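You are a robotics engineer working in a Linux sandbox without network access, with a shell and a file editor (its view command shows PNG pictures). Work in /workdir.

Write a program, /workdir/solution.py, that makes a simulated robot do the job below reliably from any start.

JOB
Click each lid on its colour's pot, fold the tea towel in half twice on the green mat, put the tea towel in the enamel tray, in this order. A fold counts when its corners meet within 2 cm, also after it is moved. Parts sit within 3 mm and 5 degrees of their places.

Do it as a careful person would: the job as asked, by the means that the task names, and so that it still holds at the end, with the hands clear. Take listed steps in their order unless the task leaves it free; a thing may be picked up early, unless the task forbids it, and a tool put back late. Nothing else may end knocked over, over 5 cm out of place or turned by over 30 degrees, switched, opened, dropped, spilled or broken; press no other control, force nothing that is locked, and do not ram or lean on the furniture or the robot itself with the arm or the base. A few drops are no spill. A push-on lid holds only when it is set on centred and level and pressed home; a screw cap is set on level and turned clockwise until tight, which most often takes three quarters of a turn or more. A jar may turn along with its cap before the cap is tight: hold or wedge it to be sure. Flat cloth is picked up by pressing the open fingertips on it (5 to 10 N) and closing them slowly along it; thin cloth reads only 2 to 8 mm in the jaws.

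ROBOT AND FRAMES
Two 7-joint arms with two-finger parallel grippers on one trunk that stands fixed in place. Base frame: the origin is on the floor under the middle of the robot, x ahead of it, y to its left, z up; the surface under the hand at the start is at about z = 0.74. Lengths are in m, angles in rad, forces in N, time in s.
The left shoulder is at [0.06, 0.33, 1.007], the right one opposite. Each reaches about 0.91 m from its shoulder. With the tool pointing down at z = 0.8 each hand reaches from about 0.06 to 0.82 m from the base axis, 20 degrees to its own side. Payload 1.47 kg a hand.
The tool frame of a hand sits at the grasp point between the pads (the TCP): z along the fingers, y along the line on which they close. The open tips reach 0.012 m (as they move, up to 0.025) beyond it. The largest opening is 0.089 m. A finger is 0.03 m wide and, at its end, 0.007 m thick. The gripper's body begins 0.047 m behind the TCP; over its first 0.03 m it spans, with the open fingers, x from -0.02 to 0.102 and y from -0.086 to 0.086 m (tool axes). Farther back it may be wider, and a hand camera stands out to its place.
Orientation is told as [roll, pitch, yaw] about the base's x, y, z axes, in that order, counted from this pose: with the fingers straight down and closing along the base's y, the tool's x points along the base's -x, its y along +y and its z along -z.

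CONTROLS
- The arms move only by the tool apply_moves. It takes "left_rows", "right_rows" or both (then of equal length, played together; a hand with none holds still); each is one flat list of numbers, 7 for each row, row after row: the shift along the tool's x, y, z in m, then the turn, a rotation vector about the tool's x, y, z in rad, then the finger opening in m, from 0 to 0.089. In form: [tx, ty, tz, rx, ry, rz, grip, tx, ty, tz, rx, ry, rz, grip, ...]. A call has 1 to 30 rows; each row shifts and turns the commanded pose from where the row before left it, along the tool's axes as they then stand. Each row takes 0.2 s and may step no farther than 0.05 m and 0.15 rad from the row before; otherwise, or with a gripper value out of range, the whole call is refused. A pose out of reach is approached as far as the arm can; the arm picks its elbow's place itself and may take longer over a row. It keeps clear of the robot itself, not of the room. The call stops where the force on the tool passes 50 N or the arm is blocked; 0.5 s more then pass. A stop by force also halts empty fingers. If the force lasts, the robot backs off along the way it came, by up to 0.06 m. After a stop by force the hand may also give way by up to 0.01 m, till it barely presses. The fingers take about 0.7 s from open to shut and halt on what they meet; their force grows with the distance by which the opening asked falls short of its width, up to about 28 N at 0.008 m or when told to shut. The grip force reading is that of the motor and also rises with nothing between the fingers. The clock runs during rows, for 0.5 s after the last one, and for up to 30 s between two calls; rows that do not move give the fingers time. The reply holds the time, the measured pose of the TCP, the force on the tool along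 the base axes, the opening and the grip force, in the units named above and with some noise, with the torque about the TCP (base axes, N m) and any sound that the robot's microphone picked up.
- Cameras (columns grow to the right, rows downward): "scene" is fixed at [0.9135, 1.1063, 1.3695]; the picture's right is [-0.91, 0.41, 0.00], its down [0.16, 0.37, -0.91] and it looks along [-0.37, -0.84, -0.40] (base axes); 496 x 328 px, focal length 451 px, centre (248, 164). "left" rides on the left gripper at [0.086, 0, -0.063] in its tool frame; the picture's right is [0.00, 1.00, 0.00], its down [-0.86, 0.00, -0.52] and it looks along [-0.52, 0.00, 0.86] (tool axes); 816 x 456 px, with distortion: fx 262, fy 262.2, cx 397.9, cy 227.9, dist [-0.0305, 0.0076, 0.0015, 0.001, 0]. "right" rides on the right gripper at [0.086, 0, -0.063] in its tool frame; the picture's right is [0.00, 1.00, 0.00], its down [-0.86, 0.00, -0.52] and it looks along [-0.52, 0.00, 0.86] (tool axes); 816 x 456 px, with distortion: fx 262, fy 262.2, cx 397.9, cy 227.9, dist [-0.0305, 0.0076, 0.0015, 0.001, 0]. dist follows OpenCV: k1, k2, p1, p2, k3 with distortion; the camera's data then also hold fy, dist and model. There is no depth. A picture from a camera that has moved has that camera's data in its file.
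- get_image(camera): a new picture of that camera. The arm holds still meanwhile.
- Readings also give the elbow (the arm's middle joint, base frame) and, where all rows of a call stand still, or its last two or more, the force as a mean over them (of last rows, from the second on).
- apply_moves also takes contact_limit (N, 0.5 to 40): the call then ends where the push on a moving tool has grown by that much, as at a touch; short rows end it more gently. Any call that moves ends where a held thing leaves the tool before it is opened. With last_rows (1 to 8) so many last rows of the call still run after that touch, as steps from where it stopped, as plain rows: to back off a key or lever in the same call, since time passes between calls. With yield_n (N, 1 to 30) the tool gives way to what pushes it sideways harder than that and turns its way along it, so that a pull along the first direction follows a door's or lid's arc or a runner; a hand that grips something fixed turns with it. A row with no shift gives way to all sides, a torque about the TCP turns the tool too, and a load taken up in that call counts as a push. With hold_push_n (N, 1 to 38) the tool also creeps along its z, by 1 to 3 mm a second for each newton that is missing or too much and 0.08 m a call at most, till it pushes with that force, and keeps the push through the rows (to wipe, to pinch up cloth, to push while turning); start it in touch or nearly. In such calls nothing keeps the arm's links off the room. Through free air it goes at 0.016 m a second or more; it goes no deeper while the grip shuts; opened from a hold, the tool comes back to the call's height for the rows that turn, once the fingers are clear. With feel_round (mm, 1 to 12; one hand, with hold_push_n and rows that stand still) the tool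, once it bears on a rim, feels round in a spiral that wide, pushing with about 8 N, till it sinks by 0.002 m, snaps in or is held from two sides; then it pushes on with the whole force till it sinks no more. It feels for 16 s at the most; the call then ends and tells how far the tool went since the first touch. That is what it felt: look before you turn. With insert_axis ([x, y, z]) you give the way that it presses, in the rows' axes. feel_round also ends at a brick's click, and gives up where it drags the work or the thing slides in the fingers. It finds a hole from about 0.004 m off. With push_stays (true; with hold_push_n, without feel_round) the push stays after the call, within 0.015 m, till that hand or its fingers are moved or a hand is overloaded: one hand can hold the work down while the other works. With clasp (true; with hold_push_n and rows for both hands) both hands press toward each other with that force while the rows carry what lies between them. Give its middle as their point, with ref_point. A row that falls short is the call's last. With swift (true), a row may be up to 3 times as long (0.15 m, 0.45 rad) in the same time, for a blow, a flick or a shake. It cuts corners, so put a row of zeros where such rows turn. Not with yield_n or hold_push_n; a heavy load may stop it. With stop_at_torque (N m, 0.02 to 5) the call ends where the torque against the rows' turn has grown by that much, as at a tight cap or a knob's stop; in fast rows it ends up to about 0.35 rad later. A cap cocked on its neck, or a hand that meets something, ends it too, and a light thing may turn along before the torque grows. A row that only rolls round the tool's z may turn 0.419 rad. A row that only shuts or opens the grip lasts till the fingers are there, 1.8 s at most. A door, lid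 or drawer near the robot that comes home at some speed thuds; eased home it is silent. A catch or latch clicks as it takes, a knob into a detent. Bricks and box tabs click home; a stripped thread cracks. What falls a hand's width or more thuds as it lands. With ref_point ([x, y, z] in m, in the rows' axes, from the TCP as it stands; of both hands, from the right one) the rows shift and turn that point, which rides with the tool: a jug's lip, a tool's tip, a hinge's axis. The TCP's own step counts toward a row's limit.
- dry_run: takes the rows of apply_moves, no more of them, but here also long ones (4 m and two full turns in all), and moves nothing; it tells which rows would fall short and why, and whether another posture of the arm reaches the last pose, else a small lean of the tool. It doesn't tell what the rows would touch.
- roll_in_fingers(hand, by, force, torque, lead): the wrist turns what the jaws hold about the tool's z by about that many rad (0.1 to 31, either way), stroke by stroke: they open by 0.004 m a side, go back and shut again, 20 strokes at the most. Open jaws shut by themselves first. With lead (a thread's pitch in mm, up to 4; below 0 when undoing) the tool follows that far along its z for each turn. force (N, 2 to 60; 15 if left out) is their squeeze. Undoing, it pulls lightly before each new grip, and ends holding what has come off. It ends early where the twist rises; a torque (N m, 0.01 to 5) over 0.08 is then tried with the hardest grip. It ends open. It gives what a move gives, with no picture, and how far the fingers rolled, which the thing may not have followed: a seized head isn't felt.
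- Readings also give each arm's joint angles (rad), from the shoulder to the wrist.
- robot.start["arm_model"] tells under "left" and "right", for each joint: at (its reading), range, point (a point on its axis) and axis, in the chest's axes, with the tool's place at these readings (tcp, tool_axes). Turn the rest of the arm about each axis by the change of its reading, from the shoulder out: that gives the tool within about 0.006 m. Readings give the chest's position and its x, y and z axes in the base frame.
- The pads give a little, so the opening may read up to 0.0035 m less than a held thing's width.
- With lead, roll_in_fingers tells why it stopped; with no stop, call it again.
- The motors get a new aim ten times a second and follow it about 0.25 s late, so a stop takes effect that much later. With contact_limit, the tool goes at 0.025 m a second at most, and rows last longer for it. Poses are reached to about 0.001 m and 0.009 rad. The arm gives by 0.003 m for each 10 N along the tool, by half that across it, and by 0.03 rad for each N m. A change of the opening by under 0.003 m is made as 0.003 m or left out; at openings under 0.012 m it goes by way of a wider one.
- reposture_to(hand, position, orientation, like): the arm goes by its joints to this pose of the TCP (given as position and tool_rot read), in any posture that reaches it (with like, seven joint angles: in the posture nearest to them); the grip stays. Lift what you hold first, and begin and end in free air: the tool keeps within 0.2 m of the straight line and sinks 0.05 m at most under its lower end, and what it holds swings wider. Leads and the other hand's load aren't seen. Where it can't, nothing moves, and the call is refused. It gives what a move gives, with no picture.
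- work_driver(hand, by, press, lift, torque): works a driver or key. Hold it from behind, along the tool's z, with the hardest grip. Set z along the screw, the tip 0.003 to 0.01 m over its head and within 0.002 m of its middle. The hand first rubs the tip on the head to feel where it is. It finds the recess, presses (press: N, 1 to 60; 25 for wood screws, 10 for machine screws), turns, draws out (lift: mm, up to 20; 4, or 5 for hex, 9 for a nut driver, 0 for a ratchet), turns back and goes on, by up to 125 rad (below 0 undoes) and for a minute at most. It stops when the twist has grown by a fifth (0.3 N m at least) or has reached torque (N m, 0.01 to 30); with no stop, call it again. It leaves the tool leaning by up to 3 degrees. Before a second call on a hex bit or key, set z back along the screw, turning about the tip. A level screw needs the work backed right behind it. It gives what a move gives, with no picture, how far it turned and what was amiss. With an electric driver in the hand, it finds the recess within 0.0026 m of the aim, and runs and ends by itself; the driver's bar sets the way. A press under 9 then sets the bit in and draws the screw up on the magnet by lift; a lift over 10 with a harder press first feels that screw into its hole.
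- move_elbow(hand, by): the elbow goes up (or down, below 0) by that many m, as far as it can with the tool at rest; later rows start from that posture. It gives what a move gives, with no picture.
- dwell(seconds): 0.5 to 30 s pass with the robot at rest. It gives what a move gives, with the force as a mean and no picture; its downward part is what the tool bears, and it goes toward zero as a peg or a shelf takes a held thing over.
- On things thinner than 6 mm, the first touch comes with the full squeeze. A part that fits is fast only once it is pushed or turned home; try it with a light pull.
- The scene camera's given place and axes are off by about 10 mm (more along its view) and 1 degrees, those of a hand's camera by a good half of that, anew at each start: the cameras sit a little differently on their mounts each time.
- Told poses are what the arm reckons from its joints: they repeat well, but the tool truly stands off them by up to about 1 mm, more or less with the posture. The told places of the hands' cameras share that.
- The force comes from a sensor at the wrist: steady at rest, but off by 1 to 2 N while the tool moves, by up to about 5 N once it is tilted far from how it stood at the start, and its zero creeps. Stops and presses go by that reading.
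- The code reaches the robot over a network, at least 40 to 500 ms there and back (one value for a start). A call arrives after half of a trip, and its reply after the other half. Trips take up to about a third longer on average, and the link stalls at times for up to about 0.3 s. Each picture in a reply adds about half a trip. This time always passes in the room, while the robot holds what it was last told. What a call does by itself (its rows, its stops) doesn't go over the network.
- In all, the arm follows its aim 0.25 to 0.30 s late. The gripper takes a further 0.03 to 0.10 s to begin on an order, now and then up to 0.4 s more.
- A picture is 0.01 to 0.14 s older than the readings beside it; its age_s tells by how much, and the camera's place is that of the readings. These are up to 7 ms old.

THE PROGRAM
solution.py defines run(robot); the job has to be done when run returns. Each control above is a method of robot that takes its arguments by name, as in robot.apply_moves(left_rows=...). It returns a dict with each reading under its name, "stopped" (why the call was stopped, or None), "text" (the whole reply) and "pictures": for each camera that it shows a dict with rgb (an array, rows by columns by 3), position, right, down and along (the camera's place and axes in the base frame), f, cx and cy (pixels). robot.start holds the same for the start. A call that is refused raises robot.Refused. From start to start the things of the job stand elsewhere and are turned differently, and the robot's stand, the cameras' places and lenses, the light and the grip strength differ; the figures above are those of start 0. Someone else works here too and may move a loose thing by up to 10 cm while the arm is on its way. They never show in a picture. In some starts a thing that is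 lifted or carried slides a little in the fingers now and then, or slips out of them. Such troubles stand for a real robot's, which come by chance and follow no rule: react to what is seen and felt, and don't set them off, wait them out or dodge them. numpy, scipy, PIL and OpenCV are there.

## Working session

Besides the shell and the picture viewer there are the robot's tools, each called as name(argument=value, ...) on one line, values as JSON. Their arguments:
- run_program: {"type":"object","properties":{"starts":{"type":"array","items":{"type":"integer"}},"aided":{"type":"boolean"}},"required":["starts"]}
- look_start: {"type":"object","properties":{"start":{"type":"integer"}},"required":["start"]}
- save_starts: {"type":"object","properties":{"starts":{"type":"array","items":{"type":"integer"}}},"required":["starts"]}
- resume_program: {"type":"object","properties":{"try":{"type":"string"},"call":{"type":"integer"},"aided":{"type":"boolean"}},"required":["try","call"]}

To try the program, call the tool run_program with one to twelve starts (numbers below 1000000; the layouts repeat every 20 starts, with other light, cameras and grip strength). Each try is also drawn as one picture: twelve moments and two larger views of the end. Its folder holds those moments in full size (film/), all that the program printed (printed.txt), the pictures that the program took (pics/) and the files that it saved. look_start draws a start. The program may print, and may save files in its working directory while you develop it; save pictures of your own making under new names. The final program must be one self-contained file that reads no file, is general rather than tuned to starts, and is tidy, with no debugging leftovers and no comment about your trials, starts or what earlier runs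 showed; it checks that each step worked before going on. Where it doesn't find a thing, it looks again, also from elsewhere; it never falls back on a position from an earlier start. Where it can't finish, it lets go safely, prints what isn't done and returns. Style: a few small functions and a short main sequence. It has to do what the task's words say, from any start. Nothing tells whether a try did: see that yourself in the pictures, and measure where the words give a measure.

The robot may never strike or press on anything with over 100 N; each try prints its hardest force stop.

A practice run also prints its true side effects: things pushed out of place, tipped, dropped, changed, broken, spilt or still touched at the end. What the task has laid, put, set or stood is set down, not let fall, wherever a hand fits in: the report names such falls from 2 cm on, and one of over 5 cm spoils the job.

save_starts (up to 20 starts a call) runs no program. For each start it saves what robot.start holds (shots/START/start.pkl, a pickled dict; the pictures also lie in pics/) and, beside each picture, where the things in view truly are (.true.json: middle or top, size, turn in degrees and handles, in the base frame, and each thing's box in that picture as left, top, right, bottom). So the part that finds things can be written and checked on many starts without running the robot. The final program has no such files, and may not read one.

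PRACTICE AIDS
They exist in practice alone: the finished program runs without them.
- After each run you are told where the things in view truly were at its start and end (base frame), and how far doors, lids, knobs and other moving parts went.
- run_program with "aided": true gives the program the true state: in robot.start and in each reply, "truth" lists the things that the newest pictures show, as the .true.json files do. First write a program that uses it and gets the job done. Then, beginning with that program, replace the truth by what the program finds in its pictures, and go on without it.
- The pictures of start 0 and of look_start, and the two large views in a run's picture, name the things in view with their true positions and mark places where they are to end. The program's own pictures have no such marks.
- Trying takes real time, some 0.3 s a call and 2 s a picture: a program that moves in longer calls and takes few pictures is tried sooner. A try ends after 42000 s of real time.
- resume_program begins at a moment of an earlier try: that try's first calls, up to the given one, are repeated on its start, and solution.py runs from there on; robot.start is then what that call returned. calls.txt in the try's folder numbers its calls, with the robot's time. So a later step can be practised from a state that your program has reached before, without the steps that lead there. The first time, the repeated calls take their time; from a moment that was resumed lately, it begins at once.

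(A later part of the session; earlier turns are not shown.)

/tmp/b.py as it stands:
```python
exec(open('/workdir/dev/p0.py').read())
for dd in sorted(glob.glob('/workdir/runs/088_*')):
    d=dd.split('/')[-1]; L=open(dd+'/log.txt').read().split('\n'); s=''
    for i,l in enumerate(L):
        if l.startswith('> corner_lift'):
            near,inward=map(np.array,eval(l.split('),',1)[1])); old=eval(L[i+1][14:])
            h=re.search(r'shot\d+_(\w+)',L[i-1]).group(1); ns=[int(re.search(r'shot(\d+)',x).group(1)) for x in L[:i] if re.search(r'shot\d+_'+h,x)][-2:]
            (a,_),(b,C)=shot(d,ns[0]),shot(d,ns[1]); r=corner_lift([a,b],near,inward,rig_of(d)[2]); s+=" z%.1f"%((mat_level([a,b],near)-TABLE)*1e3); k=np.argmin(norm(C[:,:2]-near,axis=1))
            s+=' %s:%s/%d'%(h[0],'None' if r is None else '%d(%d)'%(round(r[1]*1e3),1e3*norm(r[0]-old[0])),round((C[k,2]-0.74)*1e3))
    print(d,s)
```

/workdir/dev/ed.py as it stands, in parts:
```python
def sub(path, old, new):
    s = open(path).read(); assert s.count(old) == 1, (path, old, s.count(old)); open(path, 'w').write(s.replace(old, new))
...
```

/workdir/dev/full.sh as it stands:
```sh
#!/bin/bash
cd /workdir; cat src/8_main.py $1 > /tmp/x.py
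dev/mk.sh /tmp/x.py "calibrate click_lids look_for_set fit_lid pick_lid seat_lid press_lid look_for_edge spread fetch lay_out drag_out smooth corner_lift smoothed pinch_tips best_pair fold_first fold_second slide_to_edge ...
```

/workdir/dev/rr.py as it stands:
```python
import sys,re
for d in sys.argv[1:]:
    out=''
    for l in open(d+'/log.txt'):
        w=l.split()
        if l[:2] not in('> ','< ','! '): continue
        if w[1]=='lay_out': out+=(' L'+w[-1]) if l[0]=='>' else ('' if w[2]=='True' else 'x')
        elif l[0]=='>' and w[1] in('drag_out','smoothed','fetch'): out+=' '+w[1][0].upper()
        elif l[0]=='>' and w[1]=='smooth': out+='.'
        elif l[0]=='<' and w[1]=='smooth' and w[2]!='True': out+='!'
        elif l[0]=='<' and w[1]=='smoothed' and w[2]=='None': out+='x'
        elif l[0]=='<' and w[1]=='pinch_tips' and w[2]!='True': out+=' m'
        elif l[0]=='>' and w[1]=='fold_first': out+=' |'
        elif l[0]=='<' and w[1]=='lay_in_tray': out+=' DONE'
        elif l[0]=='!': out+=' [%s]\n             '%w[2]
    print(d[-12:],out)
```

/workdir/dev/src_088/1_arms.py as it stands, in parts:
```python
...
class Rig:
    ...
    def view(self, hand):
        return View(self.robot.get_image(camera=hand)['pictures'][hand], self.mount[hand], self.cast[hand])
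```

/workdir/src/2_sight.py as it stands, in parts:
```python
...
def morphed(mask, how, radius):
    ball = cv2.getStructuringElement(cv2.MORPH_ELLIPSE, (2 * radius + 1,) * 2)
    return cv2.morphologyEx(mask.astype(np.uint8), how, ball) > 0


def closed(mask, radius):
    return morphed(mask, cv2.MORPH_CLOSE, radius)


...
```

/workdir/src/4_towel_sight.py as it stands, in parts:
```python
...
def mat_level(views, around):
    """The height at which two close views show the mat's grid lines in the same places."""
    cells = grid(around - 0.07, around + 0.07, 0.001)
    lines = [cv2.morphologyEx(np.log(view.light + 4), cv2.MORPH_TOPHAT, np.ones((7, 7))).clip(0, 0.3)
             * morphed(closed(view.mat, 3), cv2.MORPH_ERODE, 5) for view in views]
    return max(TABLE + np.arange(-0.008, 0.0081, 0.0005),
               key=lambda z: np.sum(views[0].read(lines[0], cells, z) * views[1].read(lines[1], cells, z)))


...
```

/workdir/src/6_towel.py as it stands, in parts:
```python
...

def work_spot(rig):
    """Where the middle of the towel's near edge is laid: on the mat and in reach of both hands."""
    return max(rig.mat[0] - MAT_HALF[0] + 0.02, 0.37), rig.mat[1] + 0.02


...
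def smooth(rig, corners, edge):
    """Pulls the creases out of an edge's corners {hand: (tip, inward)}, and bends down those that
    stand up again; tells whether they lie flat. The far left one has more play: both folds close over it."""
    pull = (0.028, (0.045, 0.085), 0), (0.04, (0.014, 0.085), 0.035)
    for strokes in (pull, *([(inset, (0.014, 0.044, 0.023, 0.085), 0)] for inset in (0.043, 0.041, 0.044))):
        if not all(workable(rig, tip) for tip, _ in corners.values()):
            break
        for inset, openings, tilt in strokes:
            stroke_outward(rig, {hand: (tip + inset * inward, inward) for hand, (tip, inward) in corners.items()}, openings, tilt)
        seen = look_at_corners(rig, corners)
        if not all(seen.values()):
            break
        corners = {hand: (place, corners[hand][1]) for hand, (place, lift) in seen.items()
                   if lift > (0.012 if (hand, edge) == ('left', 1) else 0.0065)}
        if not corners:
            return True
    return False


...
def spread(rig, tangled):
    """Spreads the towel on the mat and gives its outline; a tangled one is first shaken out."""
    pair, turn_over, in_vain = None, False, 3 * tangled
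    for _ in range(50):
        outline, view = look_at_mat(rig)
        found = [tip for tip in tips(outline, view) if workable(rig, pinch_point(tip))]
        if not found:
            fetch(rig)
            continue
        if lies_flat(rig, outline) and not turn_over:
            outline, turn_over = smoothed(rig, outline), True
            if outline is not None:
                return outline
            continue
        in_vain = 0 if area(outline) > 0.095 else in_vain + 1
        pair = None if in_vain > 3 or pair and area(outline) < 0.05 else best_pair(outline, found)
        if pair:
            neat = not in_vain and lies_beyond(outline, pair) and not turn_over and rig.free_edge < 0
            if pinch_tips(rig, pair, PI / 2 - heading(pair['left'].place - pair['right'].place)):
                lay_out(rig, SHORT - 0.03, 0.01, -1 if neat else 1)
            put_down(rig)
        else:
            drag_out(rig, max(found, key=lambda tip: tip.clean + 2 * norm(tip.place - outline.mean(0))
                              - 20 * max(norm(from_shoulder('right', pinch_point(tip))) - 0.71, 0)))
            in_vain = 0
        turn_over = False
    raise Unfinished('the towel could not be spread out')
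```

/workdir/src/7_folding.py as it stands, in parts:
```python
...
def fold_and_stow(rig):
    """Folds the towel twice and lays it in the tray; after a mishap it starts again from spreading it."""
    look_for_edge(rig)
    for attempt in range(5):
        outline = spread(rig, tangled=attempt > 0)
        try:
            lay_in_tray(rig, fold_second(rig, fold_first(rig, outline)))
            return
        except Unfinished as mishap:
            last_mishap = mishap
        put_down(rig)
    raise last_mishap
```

View /workdir/dev/v.png

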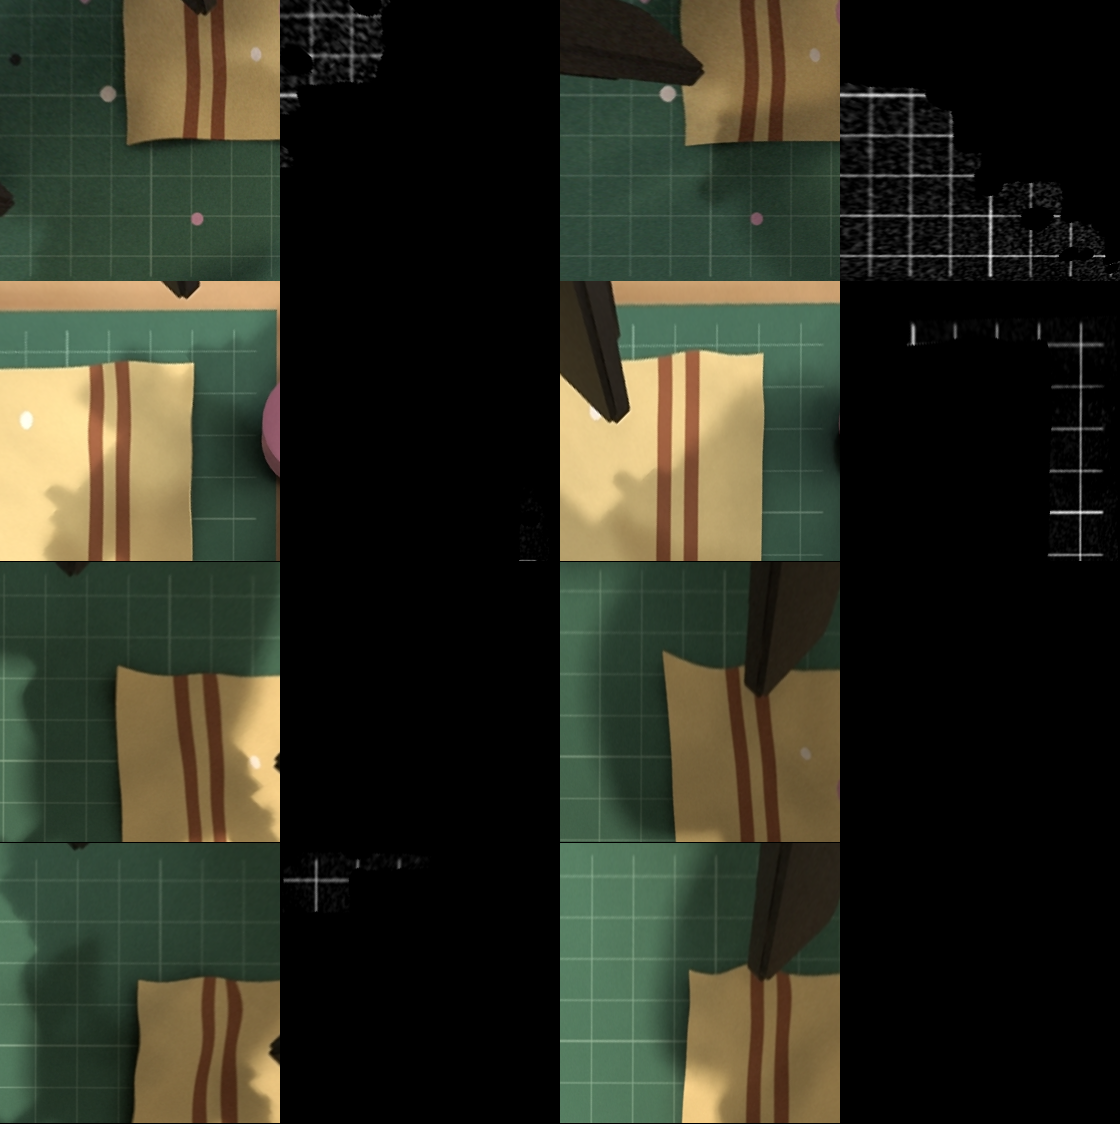

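```bash
cd /workdir; python3 - <<'E'
import sys; sys.path.insert(0,'/workdir/dev')
from ed import sub, cut
sub('src/4_towel_sight.py',"morphed(closed(view.mat, 3), cv2.MORPH_ERODE, 5)","morphed(closed(view.tint[..., 0] < -0.15, 3), cv2.MORPH_ERODE, 5)")
E
python3 /tmp/b.py
```

```text
088_start224  z-3.0 l:-1(2)/1 z0.0 r:0(0)/1 z-3.5 l:10(3)/12 z0.0 r:0(0)/1
088_start228  z-0.5 l:-2(1)/1 z1.0 r:0(0)/1 z-3.5 l:11(3)/13 z0.0 r:0(0)/1
088_start229  z-1.0 l:1(3)/5 z-0.5 r:0(1)/1 z-1.5 l:0(4)/3 z-1.0 l:-1(2)/1 z0.0 r:3(1)/5
088_start230  z0.0 l:1(0)/1 z2.0 r:8(0)/1 z1.5 r:3(10)/1 z-1.0 l:2(3)/1 z2.0 r:0(17)/2
088_start231  z-0.5 l:1(1)/1 z1.5 r:0(0)/1 z0.0 l:4(0)/6 z1.0 r:1(2)/1
088_start232  z-1.5 l:13(2)/1 z1.0 r:0(1)/1 z-1.0 l:5(14)/1 z-2.0 l:-20(55)/22 z0.5 r:None/1 z-1.0 l:12(1)/14 z-1.0 l:6(1)/7
088_start233  z0.0 l:2(1)/3 z0.5 r:4(0)/1 z0.5 l:5(0)/6 z1.5 r:2(0)/4
088_start234  z1.0 l:4(1)/1 z-1.0 r:1(1)/1 z-1.5 l:1(0)/2 z-0.5 r:1(2)/1 z0.5 l:2(1)/3 z-1.0 l:3(1)/6
088_start235  z6.0 l:1(3)/2 z1.0 r:1(0)/1 z6.0 l:1(3)/2 z5.5 l:1(2)/2 z6.5 l:2(3)/3 z5.5 l:-68(52)/7 z1.0 r:None/7 z1.0 r:6(0)/6
088_start236  z0.5 l:0(1)/1 z4.0 r:7(2)/7 z4.5 r:7(2)/8 z4.0 r:5(2)/7 z4.0 r:5(2)/7 z3.5 r:5(1)/7 z1.0 l:6(0)/1 z3.5 r:2(1)/2 z0.0 l:11(1)/1 z0.5 l:6(1)/1 z-8.0 l:1(16)/1 z0.0 l:None/19 z4.0 r:None/1 z1.5 l:3(12)/1 z-8.0 l:0(27)/1 z0.0 l:3(19)/12 z0.0 l:1(1)/1 z4.0 r:6(1)/8 z4.5 r:5(2)/7 z3.5 r:6(1)/7 z4.0 r:5(3)/7 z1.0 l:None/1 z3.5 r:3(13)/20 z4.5 r:13(2)/15 z3.0 r:6(1)/7 z0.0 l:1(1)/2 z4.0 r:4(1)/4 z3.5 r:3(1)/4 z3.5 r:3(1)/4 z4.0 r:3(1)/4 z4.5 r:3(1)/4 z0.0 l:1(1)/1 z4.5 r:1(2)/1
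088_start238  z0.0 l:0(0)/1 z1.0 r:1(0)/1 z0.5 l:5(0)/6 z1.0 r:5(0)/5 z0.5 l:-1(1)/1 z1.0 r:1(0)/1 z-1.0 l:1(1)/1 z1.0 r:23(0)/25 z1.0 r:12(0)/14 z1.0 r:9(0)/11 z1.0 r:8(0)/10 z1.0 r:8(0)/10
088_start239  z1.5 l:0(0)/1 z1.0 r:1(0)/1 z2.0 l:1(0)/2 z1.0 r:0(0)/1
```

```bash
cd /workdir; python3 - <<'E'
import sys; sys.path.insert(0,'/workdir/dev')
from ed import sub, cut
sub('src/4_towel_sight.py',"np.arange(-0.008, 0.0081, 0.0005)","np.arange(-0.01, 0.0101, 0.0005)")
f='src/6_towel.py'
sub(f,"""stand up again; tells whether they lie flat. The far left one has more play: both folds close over it.""","""stand up again; tells whether they lie flat.""")
sub(f,"""for hand, (place, lift) in seen.items()
                   if lift > (0.012 if (hand, edge) == ('left', 1) else 0.0065)}""","""for hand, (place, lift) in seen.items() if lift > LIFT[hand, edge]}""")
sub(f,"def work_spot","""# How high each corner may stand before folding: the near right one ends on top, the far left one is covered.
LIFT = {('right', -1): 0.0045, ('left', -1): 0.0065, ('right', 1): 0.0065, ('left', 1): 0.012}


def work_spot""")
E
dev/full.sh /dev/null; sed -i "s/for _ in range(50):/for _ in range(30):/; s/for attempt in range(5):/for attempt in range(3):/" solution.py; grep -n "^def click_lids" solution.py; sed -n '/^def look_at_corners/,/^def pinch_tips/p' solution.py
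```

```text
813:def click_lids(rig):
def look_at_corners(rig, corners):
    """The place and the lift of each of the corners {hand: (tip, inward)} that the hands stand over."""
    beside = {hand: rig.view(hand) for hand in corners}
    rig.go({hand: [rig.nudged(hand, *(0.09 * inward))] for hand, (_, inward) in corners.items()}, grip=0.02)
    return {hand: corner_lift([beside[hand], rig.view(hand)], *corner, rig.mat) for hand, corner in corners.items()}


def smooth(rig, corners, edge):
    """Pulls the creases out of an edge's corners {hand: (tip, inward)}, and bends down those that
    stand up again; tells whether they lie flat."""
    pull = (0.028, (0.045, 0.085), 0), (0.04, (0.014, 0.085), 0.035)
    for strokes in (pull, *([(inset, (0.014, 0.044, 0.023, 0.085), 0)] for inset in (0.043, 0.041, 0.044))):
        if not all(workable(rig, tip) for tip, _ in corners.values()):
            break
        for inset, openings, tilt in strokes:
            stroke_outward(rig, {hand: (tip + inset * inward, inward) for hand, (tip, inward) in corners.items()}, openings, tilt)
        seen = look_at_corners(rig, corners)
        if not all(seen.values()):
            break
        corners = {hand: (place, corners[hand][1]) for hand, (place, lift) in seen.items() if lift > LIFT[hand, edge]}
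        if not corners:
            return True
    return False


def pinch_tips(rig, found, turn):
```

run_program(starts=[244,245,247,249,250,252,253,254,255,256,258,259], aided=true)

```text
start 244: the program ran to its end; ended at 2844 s after 1194 calls; force stops 0; side effects: none; picture: runs/089_start244/film.png
truly, at the start (base frame, m): pot lid middle [0.307, 0.209, 0.757], turned -90.0 degrees; pot lid middle [0.276, 0.415, 0.755], turned 94.0 degrees; pot lid middle [0.308, 0.125, 0.757], turned -91.0 degrees; pot lid middle [0.307, 0.27, 0.757], turned -90.0 degrees; pot lid middle [0.268, 0.331, 0.755], turned 110.0 degrees; tea towel middle [0.384, -0.417, 0.762], its own corners [[0.388, -0.371, 0.741], [0.472, -0.528, 0.745], [0.419, -0.448, 0.804], [0.272, -0.313, 0.741]], 28% lying open; green mat top [0.5, -0.22, 0.74], turned 90.0 degrees; enamel tray top [0.55, 0.27, 0.753], turned -90.0 degrees; finger paint set middle [0.385, 0.27, 0.769], turned -90.0 degrees; finger paint board middle [0.475, 0.27, 0.744], turned -90.0 degrees; enamel tray middle [0.55, 0.27, 0.761], turned -90.0 degrees; drying rack middle [0.58, 0.615, 0.754], turned -90.0 degrees
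truly, at the end (base frame, m): pot lid middle [0.39, 0.385, 0.788], turned -90.0 degrees; pot lid middle [0.39, 0.329, 0.788], turned 115.0 degrees; pot lid middle [0.389, 0.273, 0.788], turned -91.0 degrees; pot lid middle [0.389, 0.217, 0.788], turned -11.0 degrees; pot lid middle [0.388, 0.161, 0.788], turned -166.0 degrees; tea towel middle [0.551, 0.27, 0.757], its own corners [[0.484, 0.374, 0.767], [0.476, 0.371, 0.754], [0.472, 0.375, 0.756], [0.475, 0.37, 0.762]], 27% lying open; green mat top [0.5, -0.22, 0.74], turned 90.0 degrees; enamel tray top [0.55, 0.27, 0.753], turned -90.0 degrees; finger paint set middle [0.389, 0.273, 0.769], turned -90.0 degrees; finger paint board middle [0.475, 0.27, 0.744], turned -90.0 degrees; enamel tray middle [0.55, 0.27, 0.761], turned -90.0 degrees; drying rack middle [0.58, 0.615, 0.754], turned -90.0 degrees

start 245: the program ran to its end; ended at 1136 s after 579 calls; force stops 0; side effects: none; picture: runs/089_start245/film.png
truly, at the start (base frame, m): pot lid middle [0.357, 0.259, 0.757], turned -90.0 degrees; pot lid middle [0.332, 0.445, 0.757], turned 28.0 degrees; pot lid middle [0.363, 0.15, 0.754], turned 25.0 degrees; pot lid middle [0.357, 0.32, 0.757], turned -90.0 degrees; pot lid middle [0.357, 0.382, 0.757], turned -90.0 degrees; tea towel middle [0.393, -0.35, 0.759], its own corners [[0.399, -0.3, 0.741], [0.481, -0.451, 0.743], [0.429, -0.399, 0.791], [0.298, -0.243, 0.741]], 29% lying open; green mat top [0.55, -0.17, 0.74], turned 90.0 degrees; enamel tray top [0.6, 0.32, 0.753], turned -90.0 degrees; finger paint set middle [0.435, 0.32, 0.769], turned -90.0 degrees; finger paint board middle [0.525, 0.32, 0.744], turned -90.0 degrees; enamel tray middle [0.6, 0.32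, 0.761], turned -90.0 degrees
truly, at the end (base frame, m): pot lid middle [0.436, 0.434, 0.788], turned -91.0 degrees; pot lid middle [0.436, 0.378, 0.789], turned 28.0 degrees; pot lid middle [0.436, 0.322, 0.788], turned 26.0 degrees; pot lid middle [0.435, 0.266, 0.788], turned -91.0 degrees; pot lid middle [0.435, 0.21, 0.788], turned -9.0 degrees; tea towel middle [0.602, 0.319, 0.757], its own corners [[0.529, 0.422, 0.762], [0.528, 0.424, 0.756], [0.525, 0.425, 0.754], [0.536, 0.417, 0.764]], 27% lying open; green mat top [0.55, -0.17, 0.74], turned 90.0 degrees; enamel tray top [0.6, 0.32, 0.753], turned -90.0 degrees; finger paint set middle [0.436, 0.322, 0.769], turned -90.0 degrees; finger paint board middle [0.525, 0.32, 0.744], turned -90.0 degrees; enamel tray middle [0.6, 0.32, 0.761], turned -90.0 degrees; drying rack middle [0.63, 0.665, 0.754], turned -90.0 degrees

start 247: the program ran to its end; ended at 661 s after 358 calls; force stops 0; side effects: none; picture: runs/089_start247/film.png
truly, at the start (base frame, m): pot lid middle [0.457, 0.259, 0.757], turned -90.0 degrees; pot lid middle [0.457, 0.443, 0.757], turned -90.0 degrees; pot lid middle [0.426, 0.163, 0.753], turned -18.0 degrees; pot lid middle [0.457, 0.32, 0.757], turned -90.0 degrees; pot lid middle [0.457, 0.382, 0.757], turned -90.0 degrees; tea towel middle [0.53, -0.377, 0.761], its own corners [[0.554, -0.338, 0.741], [0.603, -0.498, 0.742], [0.552, -0.426, 0.784], [0.441, -0.274, 0.741]], 25% lying open; green mat top [0.65, -0.17, 0.74], turned 90.0 degrees; enamel tray top [0.7, 0.32, 0.753], turned -90.0 degrees; finger paint set middle [0.535, 0.32, 0.769], turned -90.0 degrees; finger paint board middle [0.625, 0.32, 0.744], turned -90.0 degrees
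truly, at the end (base frame, m): pot lid middle [0.539, 0.432, 0.788], turned -89.0 degrees; pot lid middle [0.54, 0.376, 0.788], turned -90.0 degrees; pot lid middle [0.541, 0.32, 0.788], turned -19.0 degrees; pot lid middle [0.543, 0.264, 0.788], turned -90.0 degrees; pot lid middle [0.544, 0.208, 0.788], turned -91.0 degrees; tea towel middle [0.703, 0.316, 0.76], its own corners [[0.639, 0.419, 0.759], [0.628, 0.421, 0.754], [0.628, 0.424, 0.756], [0.631, 0.418, 0.758]], 24% lying open; green mat top [0.65, -0.17, 0.74], turned 90.0 degrees; enamel tray top [0.7, 0.32, 0.753], turned -90.0 degrees; finger paint set middle [0.541, 0.32, 0.769], turned -88.0 degrees; finger paint board middle [0.625, 0.32, 0.744], turned -90.0 degrees; enamel tray middle [0.7, 0.32, 0.761], turned -90.0 degrees; drying rack middle [0.73, 0.665, 0.754], turned -90.0 degrees

start 249: the program ran to its end; ended at 820 s after 437 calls; force stops 0; side effects: none; picture: runs/089_start249/film.png
truly, at the start (base frame, m): pot lid middle [0.407, 0.109, 0.757], turned -90.0 degrees; pot lid middle [0.407, 0.293, 0.757], turned -90.0 degrees; pot lid middle [0.382, 0.009, 0.754], turned -22.0 degrees; pot lid middle [0.407, 0.17, 0.757], turned -90.0 degrees; pot lid middle [0.407, 0.232, 0.757], turned -90.0 degrees; tea towel middle [0.476, -0.511, 0.762], its own corners [[0.499, -0.46, 0.741], [0.525, -0.644, 0.743], [0.503, -0.571, 0.791], [0.409, -0.383, 0.741]], 27% lying open; green mat top [0.6, -0.32, 0.74], turned 90.0 degrees; enamel tray top [0.65, 0.17, 0.753], turned -90.0 degrees; finger paint set middle [0.485, 0.17, 0.769], turned -90.0 degrees; finger paint board middle [0.575, 0.17, 0.744], turned -90.0 degrees; enamel tray middle [0.65, 0.17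, 0.761], turned -90.0 degrees
truly, at the end (base frame, m): pot lid middle [0.484, 0.283, 0.788], turned -89.0 degrees; pot lid middle [0.484, 0.227, 0.788], turned -12.0 degrees; pot lid middle [0.485, 0.171, 0.788], turned -12.0 degrees; pot lid middle [0.485, 0.115, 0.788], turned -90.0 degrees; pot lid middle [0.485, 0.059, 0.788], turned -89.0 degrees; tea towel middle [0.651, 0.172, 0.757], its own corners [[0.567, 0.272, 0.763], [0.57, 0.269, 0.769], [0.579, 0.274, 0.769], [0.569, 0.269, 0.754]], 26% lying open; green mat top [0.6, -0.32, 0.74], turned 90.0 degrees; enamel tray top [0.65, 0.17, 0.753], turned -90.0 degrees; finger paint set middle [0.485, 0.171, 0.769], turned -90.0 degrees; finger paint board middle [0.575, 0.17, 0.744], turned -90.0 degrees; enamel tray middle [0.65, 0.17, 0.761], turned -90.0 degrees; drying rack middle [0.68, 0.515, 0.754], turned -90.0 degrees

start 250: the program ran to its end; ended at 617 s after 301 calls; force stops 0; side effects: none; picture: runs/089_start250/film.png
truly, at the start (base frame, m): pot lid middle [0.457, 0.258, 0.757], turned -90.0 degrees; pot lid middle [0.421, 0.47, 0.754], turned -44.0 degrees; pot lid middle [0.417, 0.177, 0.754], turned -33.0 degrees; pot lid middle [0.457, 0.32, 0.757], turned -90.0 degrees; pot lid middle [0.457, 0.382, 0.757], turned -90.0 degrees; tea towel middle [0.505, -0.336, 0.76], its own corners [[0.512, -0.3, 0.741], [0.586, -0.448, 0.743], [0.526, -0.367, 0.787], [0.417, -0.249, 0.741]], 28% lying open; green mat top [0.65, -0.17, 0.74], turned 90.0 degrees; enamel tray top [0.7, 0.32, 0.753], turned -90.0 degrees; finger paint set middle [0.535, 0.32, 0.769], turned -90.0 degrees; finger paint board middle [0.625, 0.32, 0.744], turned -90.0 degrees
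truly, at the end (base frame, m): pot lid middle [0.537, 0.431, 0.788], turned -46.0 degrees; pot lid middle [0.534, 0.375, 0.788], turned -49.0 degrees; pot lid middle [0.531, 0.319, 0.788], turned 61.0 degrees; pot lid middle [0.528, 0.263, 0.788], turned -93.0 degrees; pot lid middle [0.526, 0.207, 0.788], turned -104.0 degrees; tea towel middle [0.706, 0.313, 0.757], its own corners [[0.636, 0.419, 0.76], [0.631, 0.421, 0.76], [0.632, 0.422, 0.756], [0.644, 0.415, 0.762]], 26% lying open; green mat top [0.65, -0.17, 0.74], turned 90.0 degrees; enamel tray top [0.7, 0.32, 0.753], turned -90.0 degrees; finger paint set middle [0.531, 0.319, 0.769], turned -93.0 degrees; finger paint board middle [0.625, 0.32, 0.744], turned -90.0 degrees; enamel tray middle [0.7, 0.32, 0.761], turned -90.0 degrees; drying rack middle [0.73, 0.665, 0.754], turned -90.0 degrees

start 252: the program ran to its end; ended at 663 s after 312 calls; force stops 0; side effects: none; picture: runs/089_start252/film.png
truly, at the start (base frame, m): pot lid middle [0.307, 0.209, 0.757], turned -90.0 degrees; pot lid middle [0.277, 0.426, 0.754], turned -109.0 degrees; pot lid middle [0.31, 0.1, 0.754], turned 62.0 degrees; pot lid middle [0.266, 0.275, 0.754], turned -2.0 degrees; pot lid middle [0.307, 0.332, 0.757], turned -90.0 degrees; tea towel middle [0.363, -0.399, 0.76], its own corners [[0.372, -0.369, 0.741], [0.443, -0.532, 0.749], [0.391, -0.446, 0.797], [0.258, -0.3, 0.741]], 26% lying open; green mat top [0.5, -0.22, 0.74], turned 90.0 degrees; enamel tray top [0.55, 0.27, 0.753], turned -90.0 degrees; finger paint set middle [0.385, 0.27, 0.769], turned -90.0 degrees; finger paint board middle [0.475, 0.27, 0.744], turned -90.0 degrees; enamel tray middle [0.55, 0.27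, 0.761], turned -90.0 degrees
truly, at the end (base frame, m): pot lid middle [0.388, 0.382, 0.788], turned -90.0 degrees; pot lid middle [0.388, 0.326, 0.788], turned -111.0 degrees; pot lid middle [0.388, 0.27, 0.788], turned 65.0 degrees; pot lid middle [0.389, 0.214, 0.788], turned 8.0 degrees; pot lid middle [0.389, 0.158, 0.788], turned -91.0 degrees; tea towel middle [0.555, 0.265, 0.759], its own corners [[0.487, 0.375, 0.76], [0.484, 0.371, 0.761], [0.483, 0.373, 0.754], [0.494, 0.373, 0.764]], 25% lying open; green mat top [0.5, -0.22, 0.74], turned 90.0 degrees; enamel tray top [0.55, 0.27, 0.753], turned -90.0 degrees; finger paint set middle [0.388, 0.27, 0.769], turned -90.0 degrees; finger paint board middle [0.475, 0.27, 0.744], turned -90.0 degrees; enamel tray middle [0.55, 0.27, 0.761], turned -90.0 degrees; drying rack middle [0.58, 0.615, 0.754], turned -90.0 degrees

start 253: the program ran to its end; ended at 1293 s after 666 calls; force stops 0; side effects: none; picture: runs/089_start253/film.png
truly, at the start (base frame, m): pot lid middle [0.307, 0.209, 0.757], turned -90.0 degrees; pot lid middle [0.307, 0.393, 0.757], turned -90.0 degrees; pot lid middle [0.307, 0.147, 0.757], turned -90.0 degrees; pot lid middle [0.307, 0.27, 0.757], turned -90.0 degrees; pot lid middle [0.307, 0.332, 0.757], turned -90.0 degrees; tea towel middle [0.386, -0.353, 0.761], its own corners [[0.402, -0.308, 0.741], [0.438, -0.493, 0.745], [0.402, -0.431, 0.795], [0.298, -0.249, 0.741]], 24% lying open; green mat top [0.5, -0.22, 0.74], turned 90.0 degrees; enamel tray top [0.55, 0.27, 0.753], turned -90.0 degrees; finger paint set middle [0.385, 0.27, 0.769], turned -90.0 degrees; finger paint board middle [0.475, 0.27, 0.744], turned -90.0 degrees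; enamel tray middle [0.55, 0.27, 0.761], turned -90.0 degrees
truly, at the end (base frame, m): pot lid middle [0.388, 0.381, 0.788], turned -90.0 degrees; pot lid middle [0.388, 0.325, 0.788], turned -90.0 degrees; pot lid middle [0.388, 0.269, 0.788], turned -90.0 degrees; pot lid middle [0.388, 0.213, 0.788], turned -90.0 degrees; pot lid middle [0.389, 0.157, 0.788], turned -90.0 degrees; tea towel middle [0.508, -0.176, 0.741], its own corners [[0.648, 0.047, 0.745], [0.666, -0.376, 0.758], [0.362, -0.403, 0.741], [0.343, 0.027, 0.755]], 100% lying open; green mat top [0.5, -0.22, 0.74], turned 90.0 degrees; enamel tray top [0.55, 0.27, 0.753], turned -90.0 degrees; finger paint set middle [0.388, 0.269, 0.769], turned -90.0 degrees; finger paint board middle [0.475, 0.27, 0.744], turned -90.0 degrees; enamel tray middle [0.55, 0.27, 0.761], turned -90.0 degrees
Not done: fold the tea towel twice and put it in the tray (the towel could not be spread out).

start 254: the program ran to its end; ended at 2845 s after 1417 calls; force stops 0; side effects: none; picture: runs/089_start254/film.png
truly, at the start (base frame, m): pot lid middle [0.557, 0.258, 0.757], turned -90.0 degrees; pot lid middle [0.554, 0.477, 0.757], turned 95.0 degrees; pot lid middle [0.557, 0.197, 0.757], turned -90.0 degrees; pot lid middle [0.557, 0.32, 0.757], turned -90.0 degrees; pot lid middle [0.557, 0.382, 0.757], turned -90.0 degrees; tea towel middle [0.632, -0.327, 0.759], its own corners [[0.641, -0.279, 0.741], [0.734, -0.42, 0.744], [0.678, -0.372, 0.801], [0.514, -0.228, 0.741]], 30% lying open; green mat top [0.75, -0.17, 0.74], turned 90.0 degrees; enamel tray top [0.8, 0.32, 0.753], turned -90.0 degrees; finger paint set middle [0.635, 0.32, 0.769], turned -90.0 degrees
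truly, at the end (base frame, m): pot lid middle [0.641, 0.434, 0.788], turned -93.0 degrees; pot lid middle [0.637, 0.378, 0.788], turned 95.0 degrees; pot lid middle [0.634, 0.322, 0.788], turned -101.0 degrees; pot lid middle [0.63, 0.266, 0.788], turned -93.0 degrees; pot lid middle [0.626, 0.21, 0.788], turned -95.0 degrees; tea towel middle [0.753, 0.199, 0.756], its own corners [[0.719, 0.413, 0.761], [0.708, 0.022, 0.758], [0.736, -0.013, 0.762], [0.731, 0.405, 0.776]], 39% lying open; green mat top [0.75, -0.17, 0.74], turned 90.0 degrees; enamel tray top [0.8, 0.32, 0.753], turned -90.0 degrees; finger paint set middle [0.634, 0.322, 0.769], turned -94.0 degrees; finger paint board middle [0.725, 0.32, 0.744], turned -90.0 degrees; enamel tray middle [0.8, 0.32, 0.761], turned -90.0 degrees
Not done: fold the tea towel twice and put it in the tray (the towel could not be spread out).

start 255: the program ran to its end; ended at 497 s after 257 calls; force stops 0; side effects: none; picture: runs/089_start255/film.png
truly, at the start (base frame, m): pot lid middle [0.373, 0.193, 0.757], turned 89.0 degrees; pot lid middle [0.316, 0.415, 0.754], turned -57.0 degrees; pot lid middle [0.366, 0.114, 0.757], turned -78.0 degrees; pot lid middle [0.357, 0.27, 0.757], turned -90.0 degrees; pot lid middle [0.357, 0.332, 0.757], turned -90.0 degrees; tea towel middle [0.418, -0.406, 0.762], its own corners [[0.417, -0.363, 0.745], [0.507, -0.503, 0.743], [0.459, -0.447, 0.793], [0.322, -0.293, 0.742]], 24% lying open; green mat top [0.55, -0.22, 0.74], turned 90.0 degrees; enamel tray top [0.6, 0.27, 0.753], turned -90.0 degrees; finger paint set middle [0.435, 0.27, 0.769], turned -90.0 degrees; finger paint board middle [0.525, 0.27, 0.744], turned -90.0 degrees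; enamel tray middle [0.6, 0.27, 0.761], turned -90.0 degrees
truly, at the end (base frame, m): pot lid middle [0.44, 0.382, 0.788], turned 169.0 degrees; pot lid middle [0.441, 0.326, 0.788], turned -55.0 degrees; pot lid middle [0.441, 0.27, 0.788], turned -78.0 degrees; pot lid middle [0.441, 0.214, 0.788], turned -90.0 degrees; pot lid middle [0.442, 0.158, 0.788], turned -89.0 degrees; tea towel middle [0.602, 0.262, 0.758], its own corners [[0.531, 0.368, 0.76], [0.53, 0.37, 0.758], [0.531, 0.371, 0.756], [0.533, 0.363, 0.764]], 26% lying open; green mat top [0.55, -0.22, 0.74], turned 90.0 degrees; enamel tray top [0.6, 0.27, 0.753], turned -90.0 degrees; finger paint set middle [0.441, 0.27, 0.769], turned -90.0 degrees; finger paint board middle [0.525, 0.27, 0.744], turned -90.0 degrees; enamel tray middle [0.6, 0.27, 0.761], turned -90.0 degrees; drying rack middle [0.63, 0.615, 0.754], turned -90.0 degrees

start 256: the program ran to its end; ended at 1184 s after 530 calls; force stops 0; side effects: none; picture: runs/089_start256/film.png
truly, at the start (base frame, m): pot lid middle [0.357, 0.259, 0.757], turned -90.0 degrees; pot lid middle [0.332, 0.473, 0.754], turned -22.0 degrees; pot lid middle [0.357, 0.197, 0.757], turned -90.0 degrees; pot lid middle [0.357, 0.32, 0.757], turned -90.0 degrees; pot lid middle [0.357, 0.382, 0.757], turned -90.0 degrees; tea towel middle [0.432, -0.355, 0.762], its own corners [[0.437, -0.325, 0.742], [0.468, -0.496, 0.746], [0.45, -0.413, 0.805], [0.354, -0.245, 0.741]], 24% lying open; green mat top [0.55, -0.17, 0.74], turned 90.0 degrees; enamel tray top [0.6, 0.32, 0.753], turned -90.0 degrees; finger paint set middle [0.435, 0.32, 0.769], turned -90.0 degrees; finger paint board middle [0.525, 0.32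, 0.744], turned -90.0 degrees; enamel tray middle [0.6, 0.32, 0.761], turned -90.0 degrees; drying rack middle [0.63, 0.665, 0.754], turned -90.0 degrees
truly, at the end (base frame, m): pot lid middle [0.434, 0.432, 0.788], turned -89.0 degrees; pot lid middle [0.435, 0.376, 0.788], turned -15.0 degrees; pot lid middle [0.436, 0.32, 0.788], turned -91.0 degrees; pot lid middle [0.436, 0.264, 0.788], turned -90.0 degrees; pot lid middle [0.437, 0.208, 0.788], turned -90.0 degrees; tea towel middle [0.566, -0.174, 0.746], its own corners [[0.418, 0.018, 0.741], [0.445, -0.302, 0.745], [0.689, -0.385, 0.741], [0.671, 0.025, 0.749]], 76% lying open; green mat top [0.55, -0.17, 0.74], turned 90.0 degrees; enamel tray top [0.6, 0.32, 0.753], turned -90.0 degrees; finger paint set middle [0.436, 0.32, 0.769], turned -89.0 degrees; finger paint board middle [0.525, 0.32, 0.744], turned -90.0 degrees; enamel tray middle [0.6, 0.32, 0.761], turned -90.0 degrees
Not done: fold the tea towel twice and put it in the tray (the towel could not be spread out).

start 258: the program ran to its end; ended at 684 s after 375 calls; force stops 0; side effects: none; picture: runs/089_start258/film.png
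truly, at the start (base frame, m): pot lid middle [0.307, 0.308, 0.757], turned -90.0 degrees; pot lid middle [0.277, 0.537, 0.753], turned -146.0 degrees; pot lid middle [0.3, 0.203, 0.755], turned 114.0 degrees; pot lid middle [0.307, 0.37, 0.757], turned -90.0 degrees; pot lid middle [0.307, 0.432, 0.757], turned -90.0 degrees; tea towel middle [0.359, -0.274, 0.76], its own corners [[0.36, -0.244, 0.746], [0.451, -0.369, 0.744], [0.39, -0.311, 0.795], [0.26, -0.183, 0.741]], 25% lying open; green mat top [0.5, -0.12, 0.74], turned 90.0 degrees; enamel tray top [0.55, 0.37, 0.753], turned -90.0 degrees; finger paint set middle [0.385, 0.37, 0.769], turned -90.0 degrees; enamel tray middle [0.55, 0.37, 0.761], turned -90.0 degrees; finger paint board middle [0.475, 0.37, 0.744], turned -90.0 degrees; drying rack middle [0.58, 0.715, 0.754], turned -90.0 degrees
truly, at the end (base frame, m): pot lid middle [0.386, 0.485, 0.788], turned -89.0 degrees; pot lid middle [0.386, 0.429, 0.788], turned -146.0 degrees; pot lid middle [0.385, 0.373, 0.788], turned 125.0 degrees; pot lid middle [0.385, 0.317, 0.788], turned -90.0 degrees; pot lid middle [0.384, 0.261, 0.788], turned -32.0 degrees; tea towel middle [0.55, 0.362, 0.757], its own corners [[0.476, 0.472, 0.754], [0.475, 0.461, 0.761], [0.477, 0.466, 0.76], [0.476, 0.464, 0.754]], 27% lying open; green mat top [0.5, -0.12, 0.74], turned 90.0 degrees; enamel tray top [0.55, 0.37, 0.753], turned -90.0 degrees; finger paint set middle [0.385, 0.373, 0.769], turned -91.0 degrees; finger paint board middle [0.475, 0.37, 0.744], turned -90.0 degrees; enamel tray middle [0.55, 0.37, 0.761], turned -90.0 degrees; drying rack middle [0.58, 0.715, 0.754], turned -90.0 degrees

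start 259: the program ran to its end; ended at 1095 s after 462 calls; force stops 0; side effects: none; picture: runs/089_start259/film.png
truly, at the start (base frame, m): pot lid middle [0.307, 0.209, 0.757], turned -90.0 degrees; pot lid middle [0.307, 0.393, 0.757], turned -90.0 degrees; pot lid middle [0.3, 0.1, 0.754], turned 126.0 degrees; pot lid middle [0.307, 0.27, 0.757], turned -90.0 degrees; pot lid middle [0.307, 0.332, 0.757], turned -90.0 degrees; tea towel middle [0.388, -0.426, 0.759], its own corners [[0.391, -0.389, 0.746], [0.474, -0.533, 0.745], [0.43, -0.474, 0.784], [0.287, -0.321, 0.741]], 26% lying open; green mat top [0.5, -0.22, 0.74], turned 90.0 degrees; enamel tray top [0.55, 0.27, 0.753], turned -90.0 degrees; finger paint set middle [0.385, 0.27, 0.769], turned -90.0 degrees; finger paint board middle [0.475, 0.27, 0.744], turned -90.0 degrees; enamel tray middle [0.55, 0.27, 0.761], turned -90.0 degrees
truly, at the end (base frame, m): pot lid middle [0.387, 0.38, 0.788], turned -90.0 degrees; pot lid middle [0.387, 0.324, 0.788], turned -91.0 degrees; pot lid middle [0.387, 0.268, 0.788], turned 127.0 degrees; pot lid middle [0.387, 0.212, 0.788], turned -91.0 degrees; pot lid middle [0.386, 0.156, 0.788], turned -90.0 degrees; tea towel middle [0.514, -0.18, 0.742], its own corners [[0.369, -0.396, 0.741], [0.382, -0.003, 0.741], [0.659, 0.04, 0.741], [0.648, -0.357, 0.741]], 94% lying open; green mat top [0.5, -0.22, 0.74], turned 90.0 degrees; enamel tray top [0.55, 0.27, 0.753], turned -90.0 degrees; finger paint set middle [0.387, 0.268, 0.769], turned -90.0 degrees; finger paint board middle [0.475, 0.27, 0.744], turned -90.0 degrees; enamel tray middle [0.55, 0.27, 0.761], turned -90.0 degrees
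Not done: fold the tea towel twice and put it in the tray (the towel could not be spread out).
```

```bash
cd /workdir; cp -r src dev/src_089; python3 dev/rr.py runs/089_*; python3 dev/tab.py runs/089_*; grep -h "MISHAP" runs/089_*/log.txt | sort | uniq -c
```

```text
089_start244  D L1x D L1 m L1 D L1 L-1 S.. | L-1x [fold_first]
              D L1 L1 L-1 L1 L-1 S....x L1 L-1 S..!x L1 L-1 S....x L1 L-1x L1 L-1x L1 L-1 S...!x L1 L-1 S.. | L-1 [lay_in_tray]
              F D D D D L1 L1 L-1x D L1 L1 L1 D L1 L1 L1 D L1 L-1 S....x L1 L-1 S.!x L1 S.. | L-1 DONE
089_start245  D L1 L1 L-1x L1 L-1x L1x L1 L1 L-1 S.!x L1x L1x L1 L1 L1 D L1 L-1 S...x L1 L-1 S.!x L1 L-1 S.. | L-1 DONE
089_start247  D L1 L1x L1 L-1 S....x L1 L-1 S.. | L-1 DONE
089_start249  D D L1 L1x D D L1 L1 L-1x D D D L1 L1 L-1 L1 S.. | L-1 DONE
089_start250  D L1 L1 L-1 S... | L-1 DONE
089_start252  D L1 L1 L1 L-1 S.. | L-1 DONE
089_start253  D L1 L-1 S.!x L1 L-1 S.!x L1 L-1x L1 L-1 S.!x L1 L-1 S.!x L1 L-1 S.!x L1 L-1 S.!x L1x L1 S.!x L1 L-1 S.!x L1 L-1 S.!x [spread]
             
089_start254  D L1 L1 L-1 S....x L1x L1 L-1 S..!x L1 D L1 L-1 L1 L-1 S..!x L1x L1 L1 L1 L1 D L1 L1 L-1 S.. | L-1 [lay_in_tray]
              F D D L1 L-1 S..!x L1 L-1 S..!x L1 L-1x D L1 L-1 S...x L1 L-1x D D L1 D L1 L-1 L1 L-1 S..!x L1 L-1 S.... | L-1 [lay_in_tray]
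              D m D m D m D m D m D m D m D m D m D m D m D m D m D m D m D m D m D m D m D m D m D m D m D m D m D m D m D m D m D m [spread]
             
089_start255  D L1 L1 L-1 S.. | L-1 DONE
089_start256  D L1 L1 D L1 L1 L-1x L1 L-1 S....x L1 S....x L1 L1 L-1x D D L1 L1x D L1 L1 L1 D L1 L1 L1 D L1 L-1x [spread]
             
089_start258  D L1 L-1 S...x D L1 L-1 S.. | L-1 DONE
089_start259  D L1 L1 L-1 L1 L-1x L-1 L1 S.!x L1 L-1x D L1 L1 L1 D L1 L1 L1 D L1 L1 L1 D L1 L1 L1 D L1 L-1 [spread]
             
089_244 z (  1, 10,  5,  1) fold_first the 
089_244 z (  1, 10,  1,  1) F2 (  0,  1, 11)(-13,-11,  6)( -5,  7,  9) 20 T ( -2,  3,-12)(  7, -5,-10)( -7, 15,-14) 25/24 lay_in_tray the
089_244 z (  4,  2,  1,  1) F2 (  3, -4,  5)(  6,  0, 14)( -3, -5, 13) 15 T ( -9, -4, -5)(-12,  1,-11)( -8, -3,-13) 16/12 
089_245 z (  1,  3,  1,  1) F2 (  5,  1,  2)( -2, -3,  4)( -7,  5, 26) 27 T ( -7,  5, -2)( -8,  7, -8)(-11,  8,-10) 17/14 
089_247 z (  1, 10,  1,  3) F2 (  8,  0,  2)(  4,  4,  2)(  0, -1,  7)  9 T ( -8, -1, -1)(-11,  5, -3)(-11,  2, -5) 12/12 
089_249 z (  5,  1,  6,  5) F2 (  7, -4,  0)(  7, -2,  4)(  0, -6, 16) 18 T ( -9, -5,  0)(-12, -2, -6)(-10, -5,-15) 19/12 
089_250 z (  1,  6,  6,  1) F2 (  5,  3,  4)(  6,  5,  5)(  2,  7, 10) 12 T ( -8,  4, -2)(-13,  6, -2)(-12,  7, -6) 15/14 
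089_252 z (  4,  6,  8,  1) F2 (  3,  0,  5)(  5, -5,  4)(  2, -3,  8)  9 T ( -7,  2, -4)(-10, -2, -3)(-11,  0,-10) 15/11 
089_254 z (  6,  1,  1,  5) F2 (  3,  2,  1)( -2,  5, 13)( -4,  9, 20) 22 T ( -4,  6,  0)(-10, 14,-10)(-12, 17,-17) 27/21 lay_in_tray the
089_254 z ( 15,  1,  5,  4) F2 ( 20, 17,  0)( 12, 14,  5)( 13, 21, 25) 35 T ( 14,-35,  6)( 23,381, 19)( 11,389,  3) 424/424 lay_in_tray the
089_255 z (  1,  7,  3,  3) F2 (  2,  3,  7)(  0,  4,  8)( -5,  6, 15) 17 T ( -2,  5, -4)( -3,  7, -6)( -2,  8, -8) 11/ 8 
089_258 z (  1,  6,  1,  2) F2 ( -1, -7,  0)( -4,  5,  6)(-17,-13, 31) 38 T ( -2, -5,  1)( -1,  6, -6)( -1, -2, -6) 13/11 
      1 ! MISHAP fold_first the towel left the fingers in the first fold
      2 ! MISHAP lay_in_tray the towel does not lie folded in the tray
      1 ! MISHAP lay_in_tray the tray is not in sight
      4 ! MISHAP spread the towel could not be spread out
```

```bash
cd /workdir; ls -l --time-style=full-iso runs/089_*/log.txt | awk '{print $6,$7,$9}'; cat src/[0-8]_*.py > solution.py; python3 -m pyflakes solution.py; wc -l solution.py; for s in 253 259 256; do echo == $s; grep -c . runs/089_start$s/log.txt; done; grep -n "corner_lift\|< smooth \|> smooth " runs/089_start253/log.txt | head -40 | cut -c1-160
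```

```text
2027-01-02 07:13:43.063196416 runs/089_start244/log.txt
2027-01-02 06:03:08.411017805 runs/089_start245/log.txt
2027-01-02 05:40:07.086959543 runs/089_start247/log.txt
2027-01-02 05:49:52.850984250 runs/089_start249/log.txt
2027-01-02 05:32:53.846941270 runs/089_start250/log.txt
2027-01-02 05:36:07.894949455 runs/089_start252/log.txt
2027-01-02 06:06:07.760341049 runs/089_start253/log.txt
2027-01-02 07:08:57.135289444 runs/089_start254/log.txt
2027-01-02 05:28:35.758930384 runs/089_start255/log.txt
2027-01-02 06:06:46.978177959 runs/089_start256/log.txt
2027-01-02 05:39:20.218957567 runs/089_start258/log.txt
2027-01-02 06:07:13.178668169 runs/089_start259/log.txt
1287 solution.py
== 253
980
== 259
704
== 256
801
223:> smooth {left: ([0.3914, 0.0159], [0.6738, -0.7389]), right: ([0.363, -0.4016], [0.7389, 0.6738])}, -1
236:> corner_lift (View, View), [0.3914, 0.0159], [0.6738, -0.7389], [0.501, -0.2187]
237:< corner_lift ([0.3697, 0.0219], -0.0000)
239:> corner_lift (View, View), [0.363, -0.4016], [0.7389, 0.6738], [0.501, -0.2187]
240:< corner_lift ([0.347, -0.4133], 0.0107)
248:> corner_lift (View, View), [0.347, -0.4133], [0.7389, 0.6738], [0.501, -0.2187]
249:< corner_lift ([0.3417, -0.4186], 0.0096)
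257:> corner_lift (View, View), [0.3417, -0.4186], [0.7389, 0.6738], [0.501, -0.2187]
258:< corner_lift ([0.3397, -0.419], 0.0093)
266:> corner_lift (View, View), [0.3397, -0.419], [0.7389, 0.6738], [0.501, -0.2187]
267:< corner_lift ([0.338, -0.4224], 0.0098)
268:< smooth False
308:> smooth {left: ([0.3784, 0.0098], [0.6819, -0.7314]), right: ([0.373, -0.4089], [0.7314, 0.6819])}, -1
321:> corner_lift (View, View), [0.3784, 0.0098], [0.6819, -0.7314], [0.501, -0.2187]
322:< corner_lift ([0.3628, 0.0223], 0.0106)
324:> corner_lift (View, View), [0.373, -0.4089], [0.7314, 0.6819], [0.501, -0.2187]
325:< corner_lift ([0.3504, -0.4131], 0.0070)
334:> corner_lift (View, View), [0.3628, 0.0223], [0.6819, -0.7314], [0.501, -0.2187]
335:< corner_lift ([0.3592, 0.02], 0.0092)
337:> corner_lift (View, View), [0.3504, -0.4131], [0.7314, 0.6819], [0.501, -0.2187]
338:< corner_lift ([0.3458, -0.414], 0.0132)
347:> corner_lift (View, View), [0.3592, 0.02], [0.6819, -0.7314], [0.501, -0.2187]
348:< corner_lift ([0.3538, 0.0226], 0.0102)
350:> corner_lift (View, View), [0.3458, -0.414], [0.7314, 0.6819], [0.501, -0.2187]
351:< corner_lift ([0.3363, -0.4157], -0.0000)
359:> corner_lift (View, View), [0.3538, 0.0226], [0.6819, -0.7314], [0.501, -0.2187]
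360:< corner_lift ([0.3485, 0.0283], 0.0085)
361:< smooth False
429:> smooth {left: ([0.3719, 0.0129], [0.6846, -0.729]), right: ([0.3739, -0.3908], [0.729, 0.6846])}, -1
442:> corner_lift (View, View), [0.3719, 0.0129], [0.6846, -0.729], [0.501, -0.2187]
443:< corner_lift ([0.3651, 0.0181], -0.0009)
445:> corner_lift (View, View), [0.3739, -0.3908], [0.729, 0.6846], [0.501, -0.2187]
446:< corner_lift ([0.348, -0.4185], 0.0087)
454:> corner_lift (View, View), [0.348, -0.4185], [0.729, 0.6846], [0.501, -0.2187]
455:< corner_lift ([0.3496, -0.4165], 0.0089)
463:> corner_lift (View, View), [0.3496, -0.4165], [0.729, 0.6846], [0.501, -0.2187]
464:< corner_lift ([0.3443, -0.4249], 0.0087)
472:> corner_lift (View, View), [0.3443, -0.4249], [0.729, 0.6846], [0.501, -0.2187]
473:< corner_lift ([0.3422, -0.4283], 0.0091)
474:< smooth False
python3.13: No module named pyflakes
```

```bash
cd /workdir; python3 dev/rounds.py 10 0.0032 089_start259 089_start256
```

```text
(no output)
```

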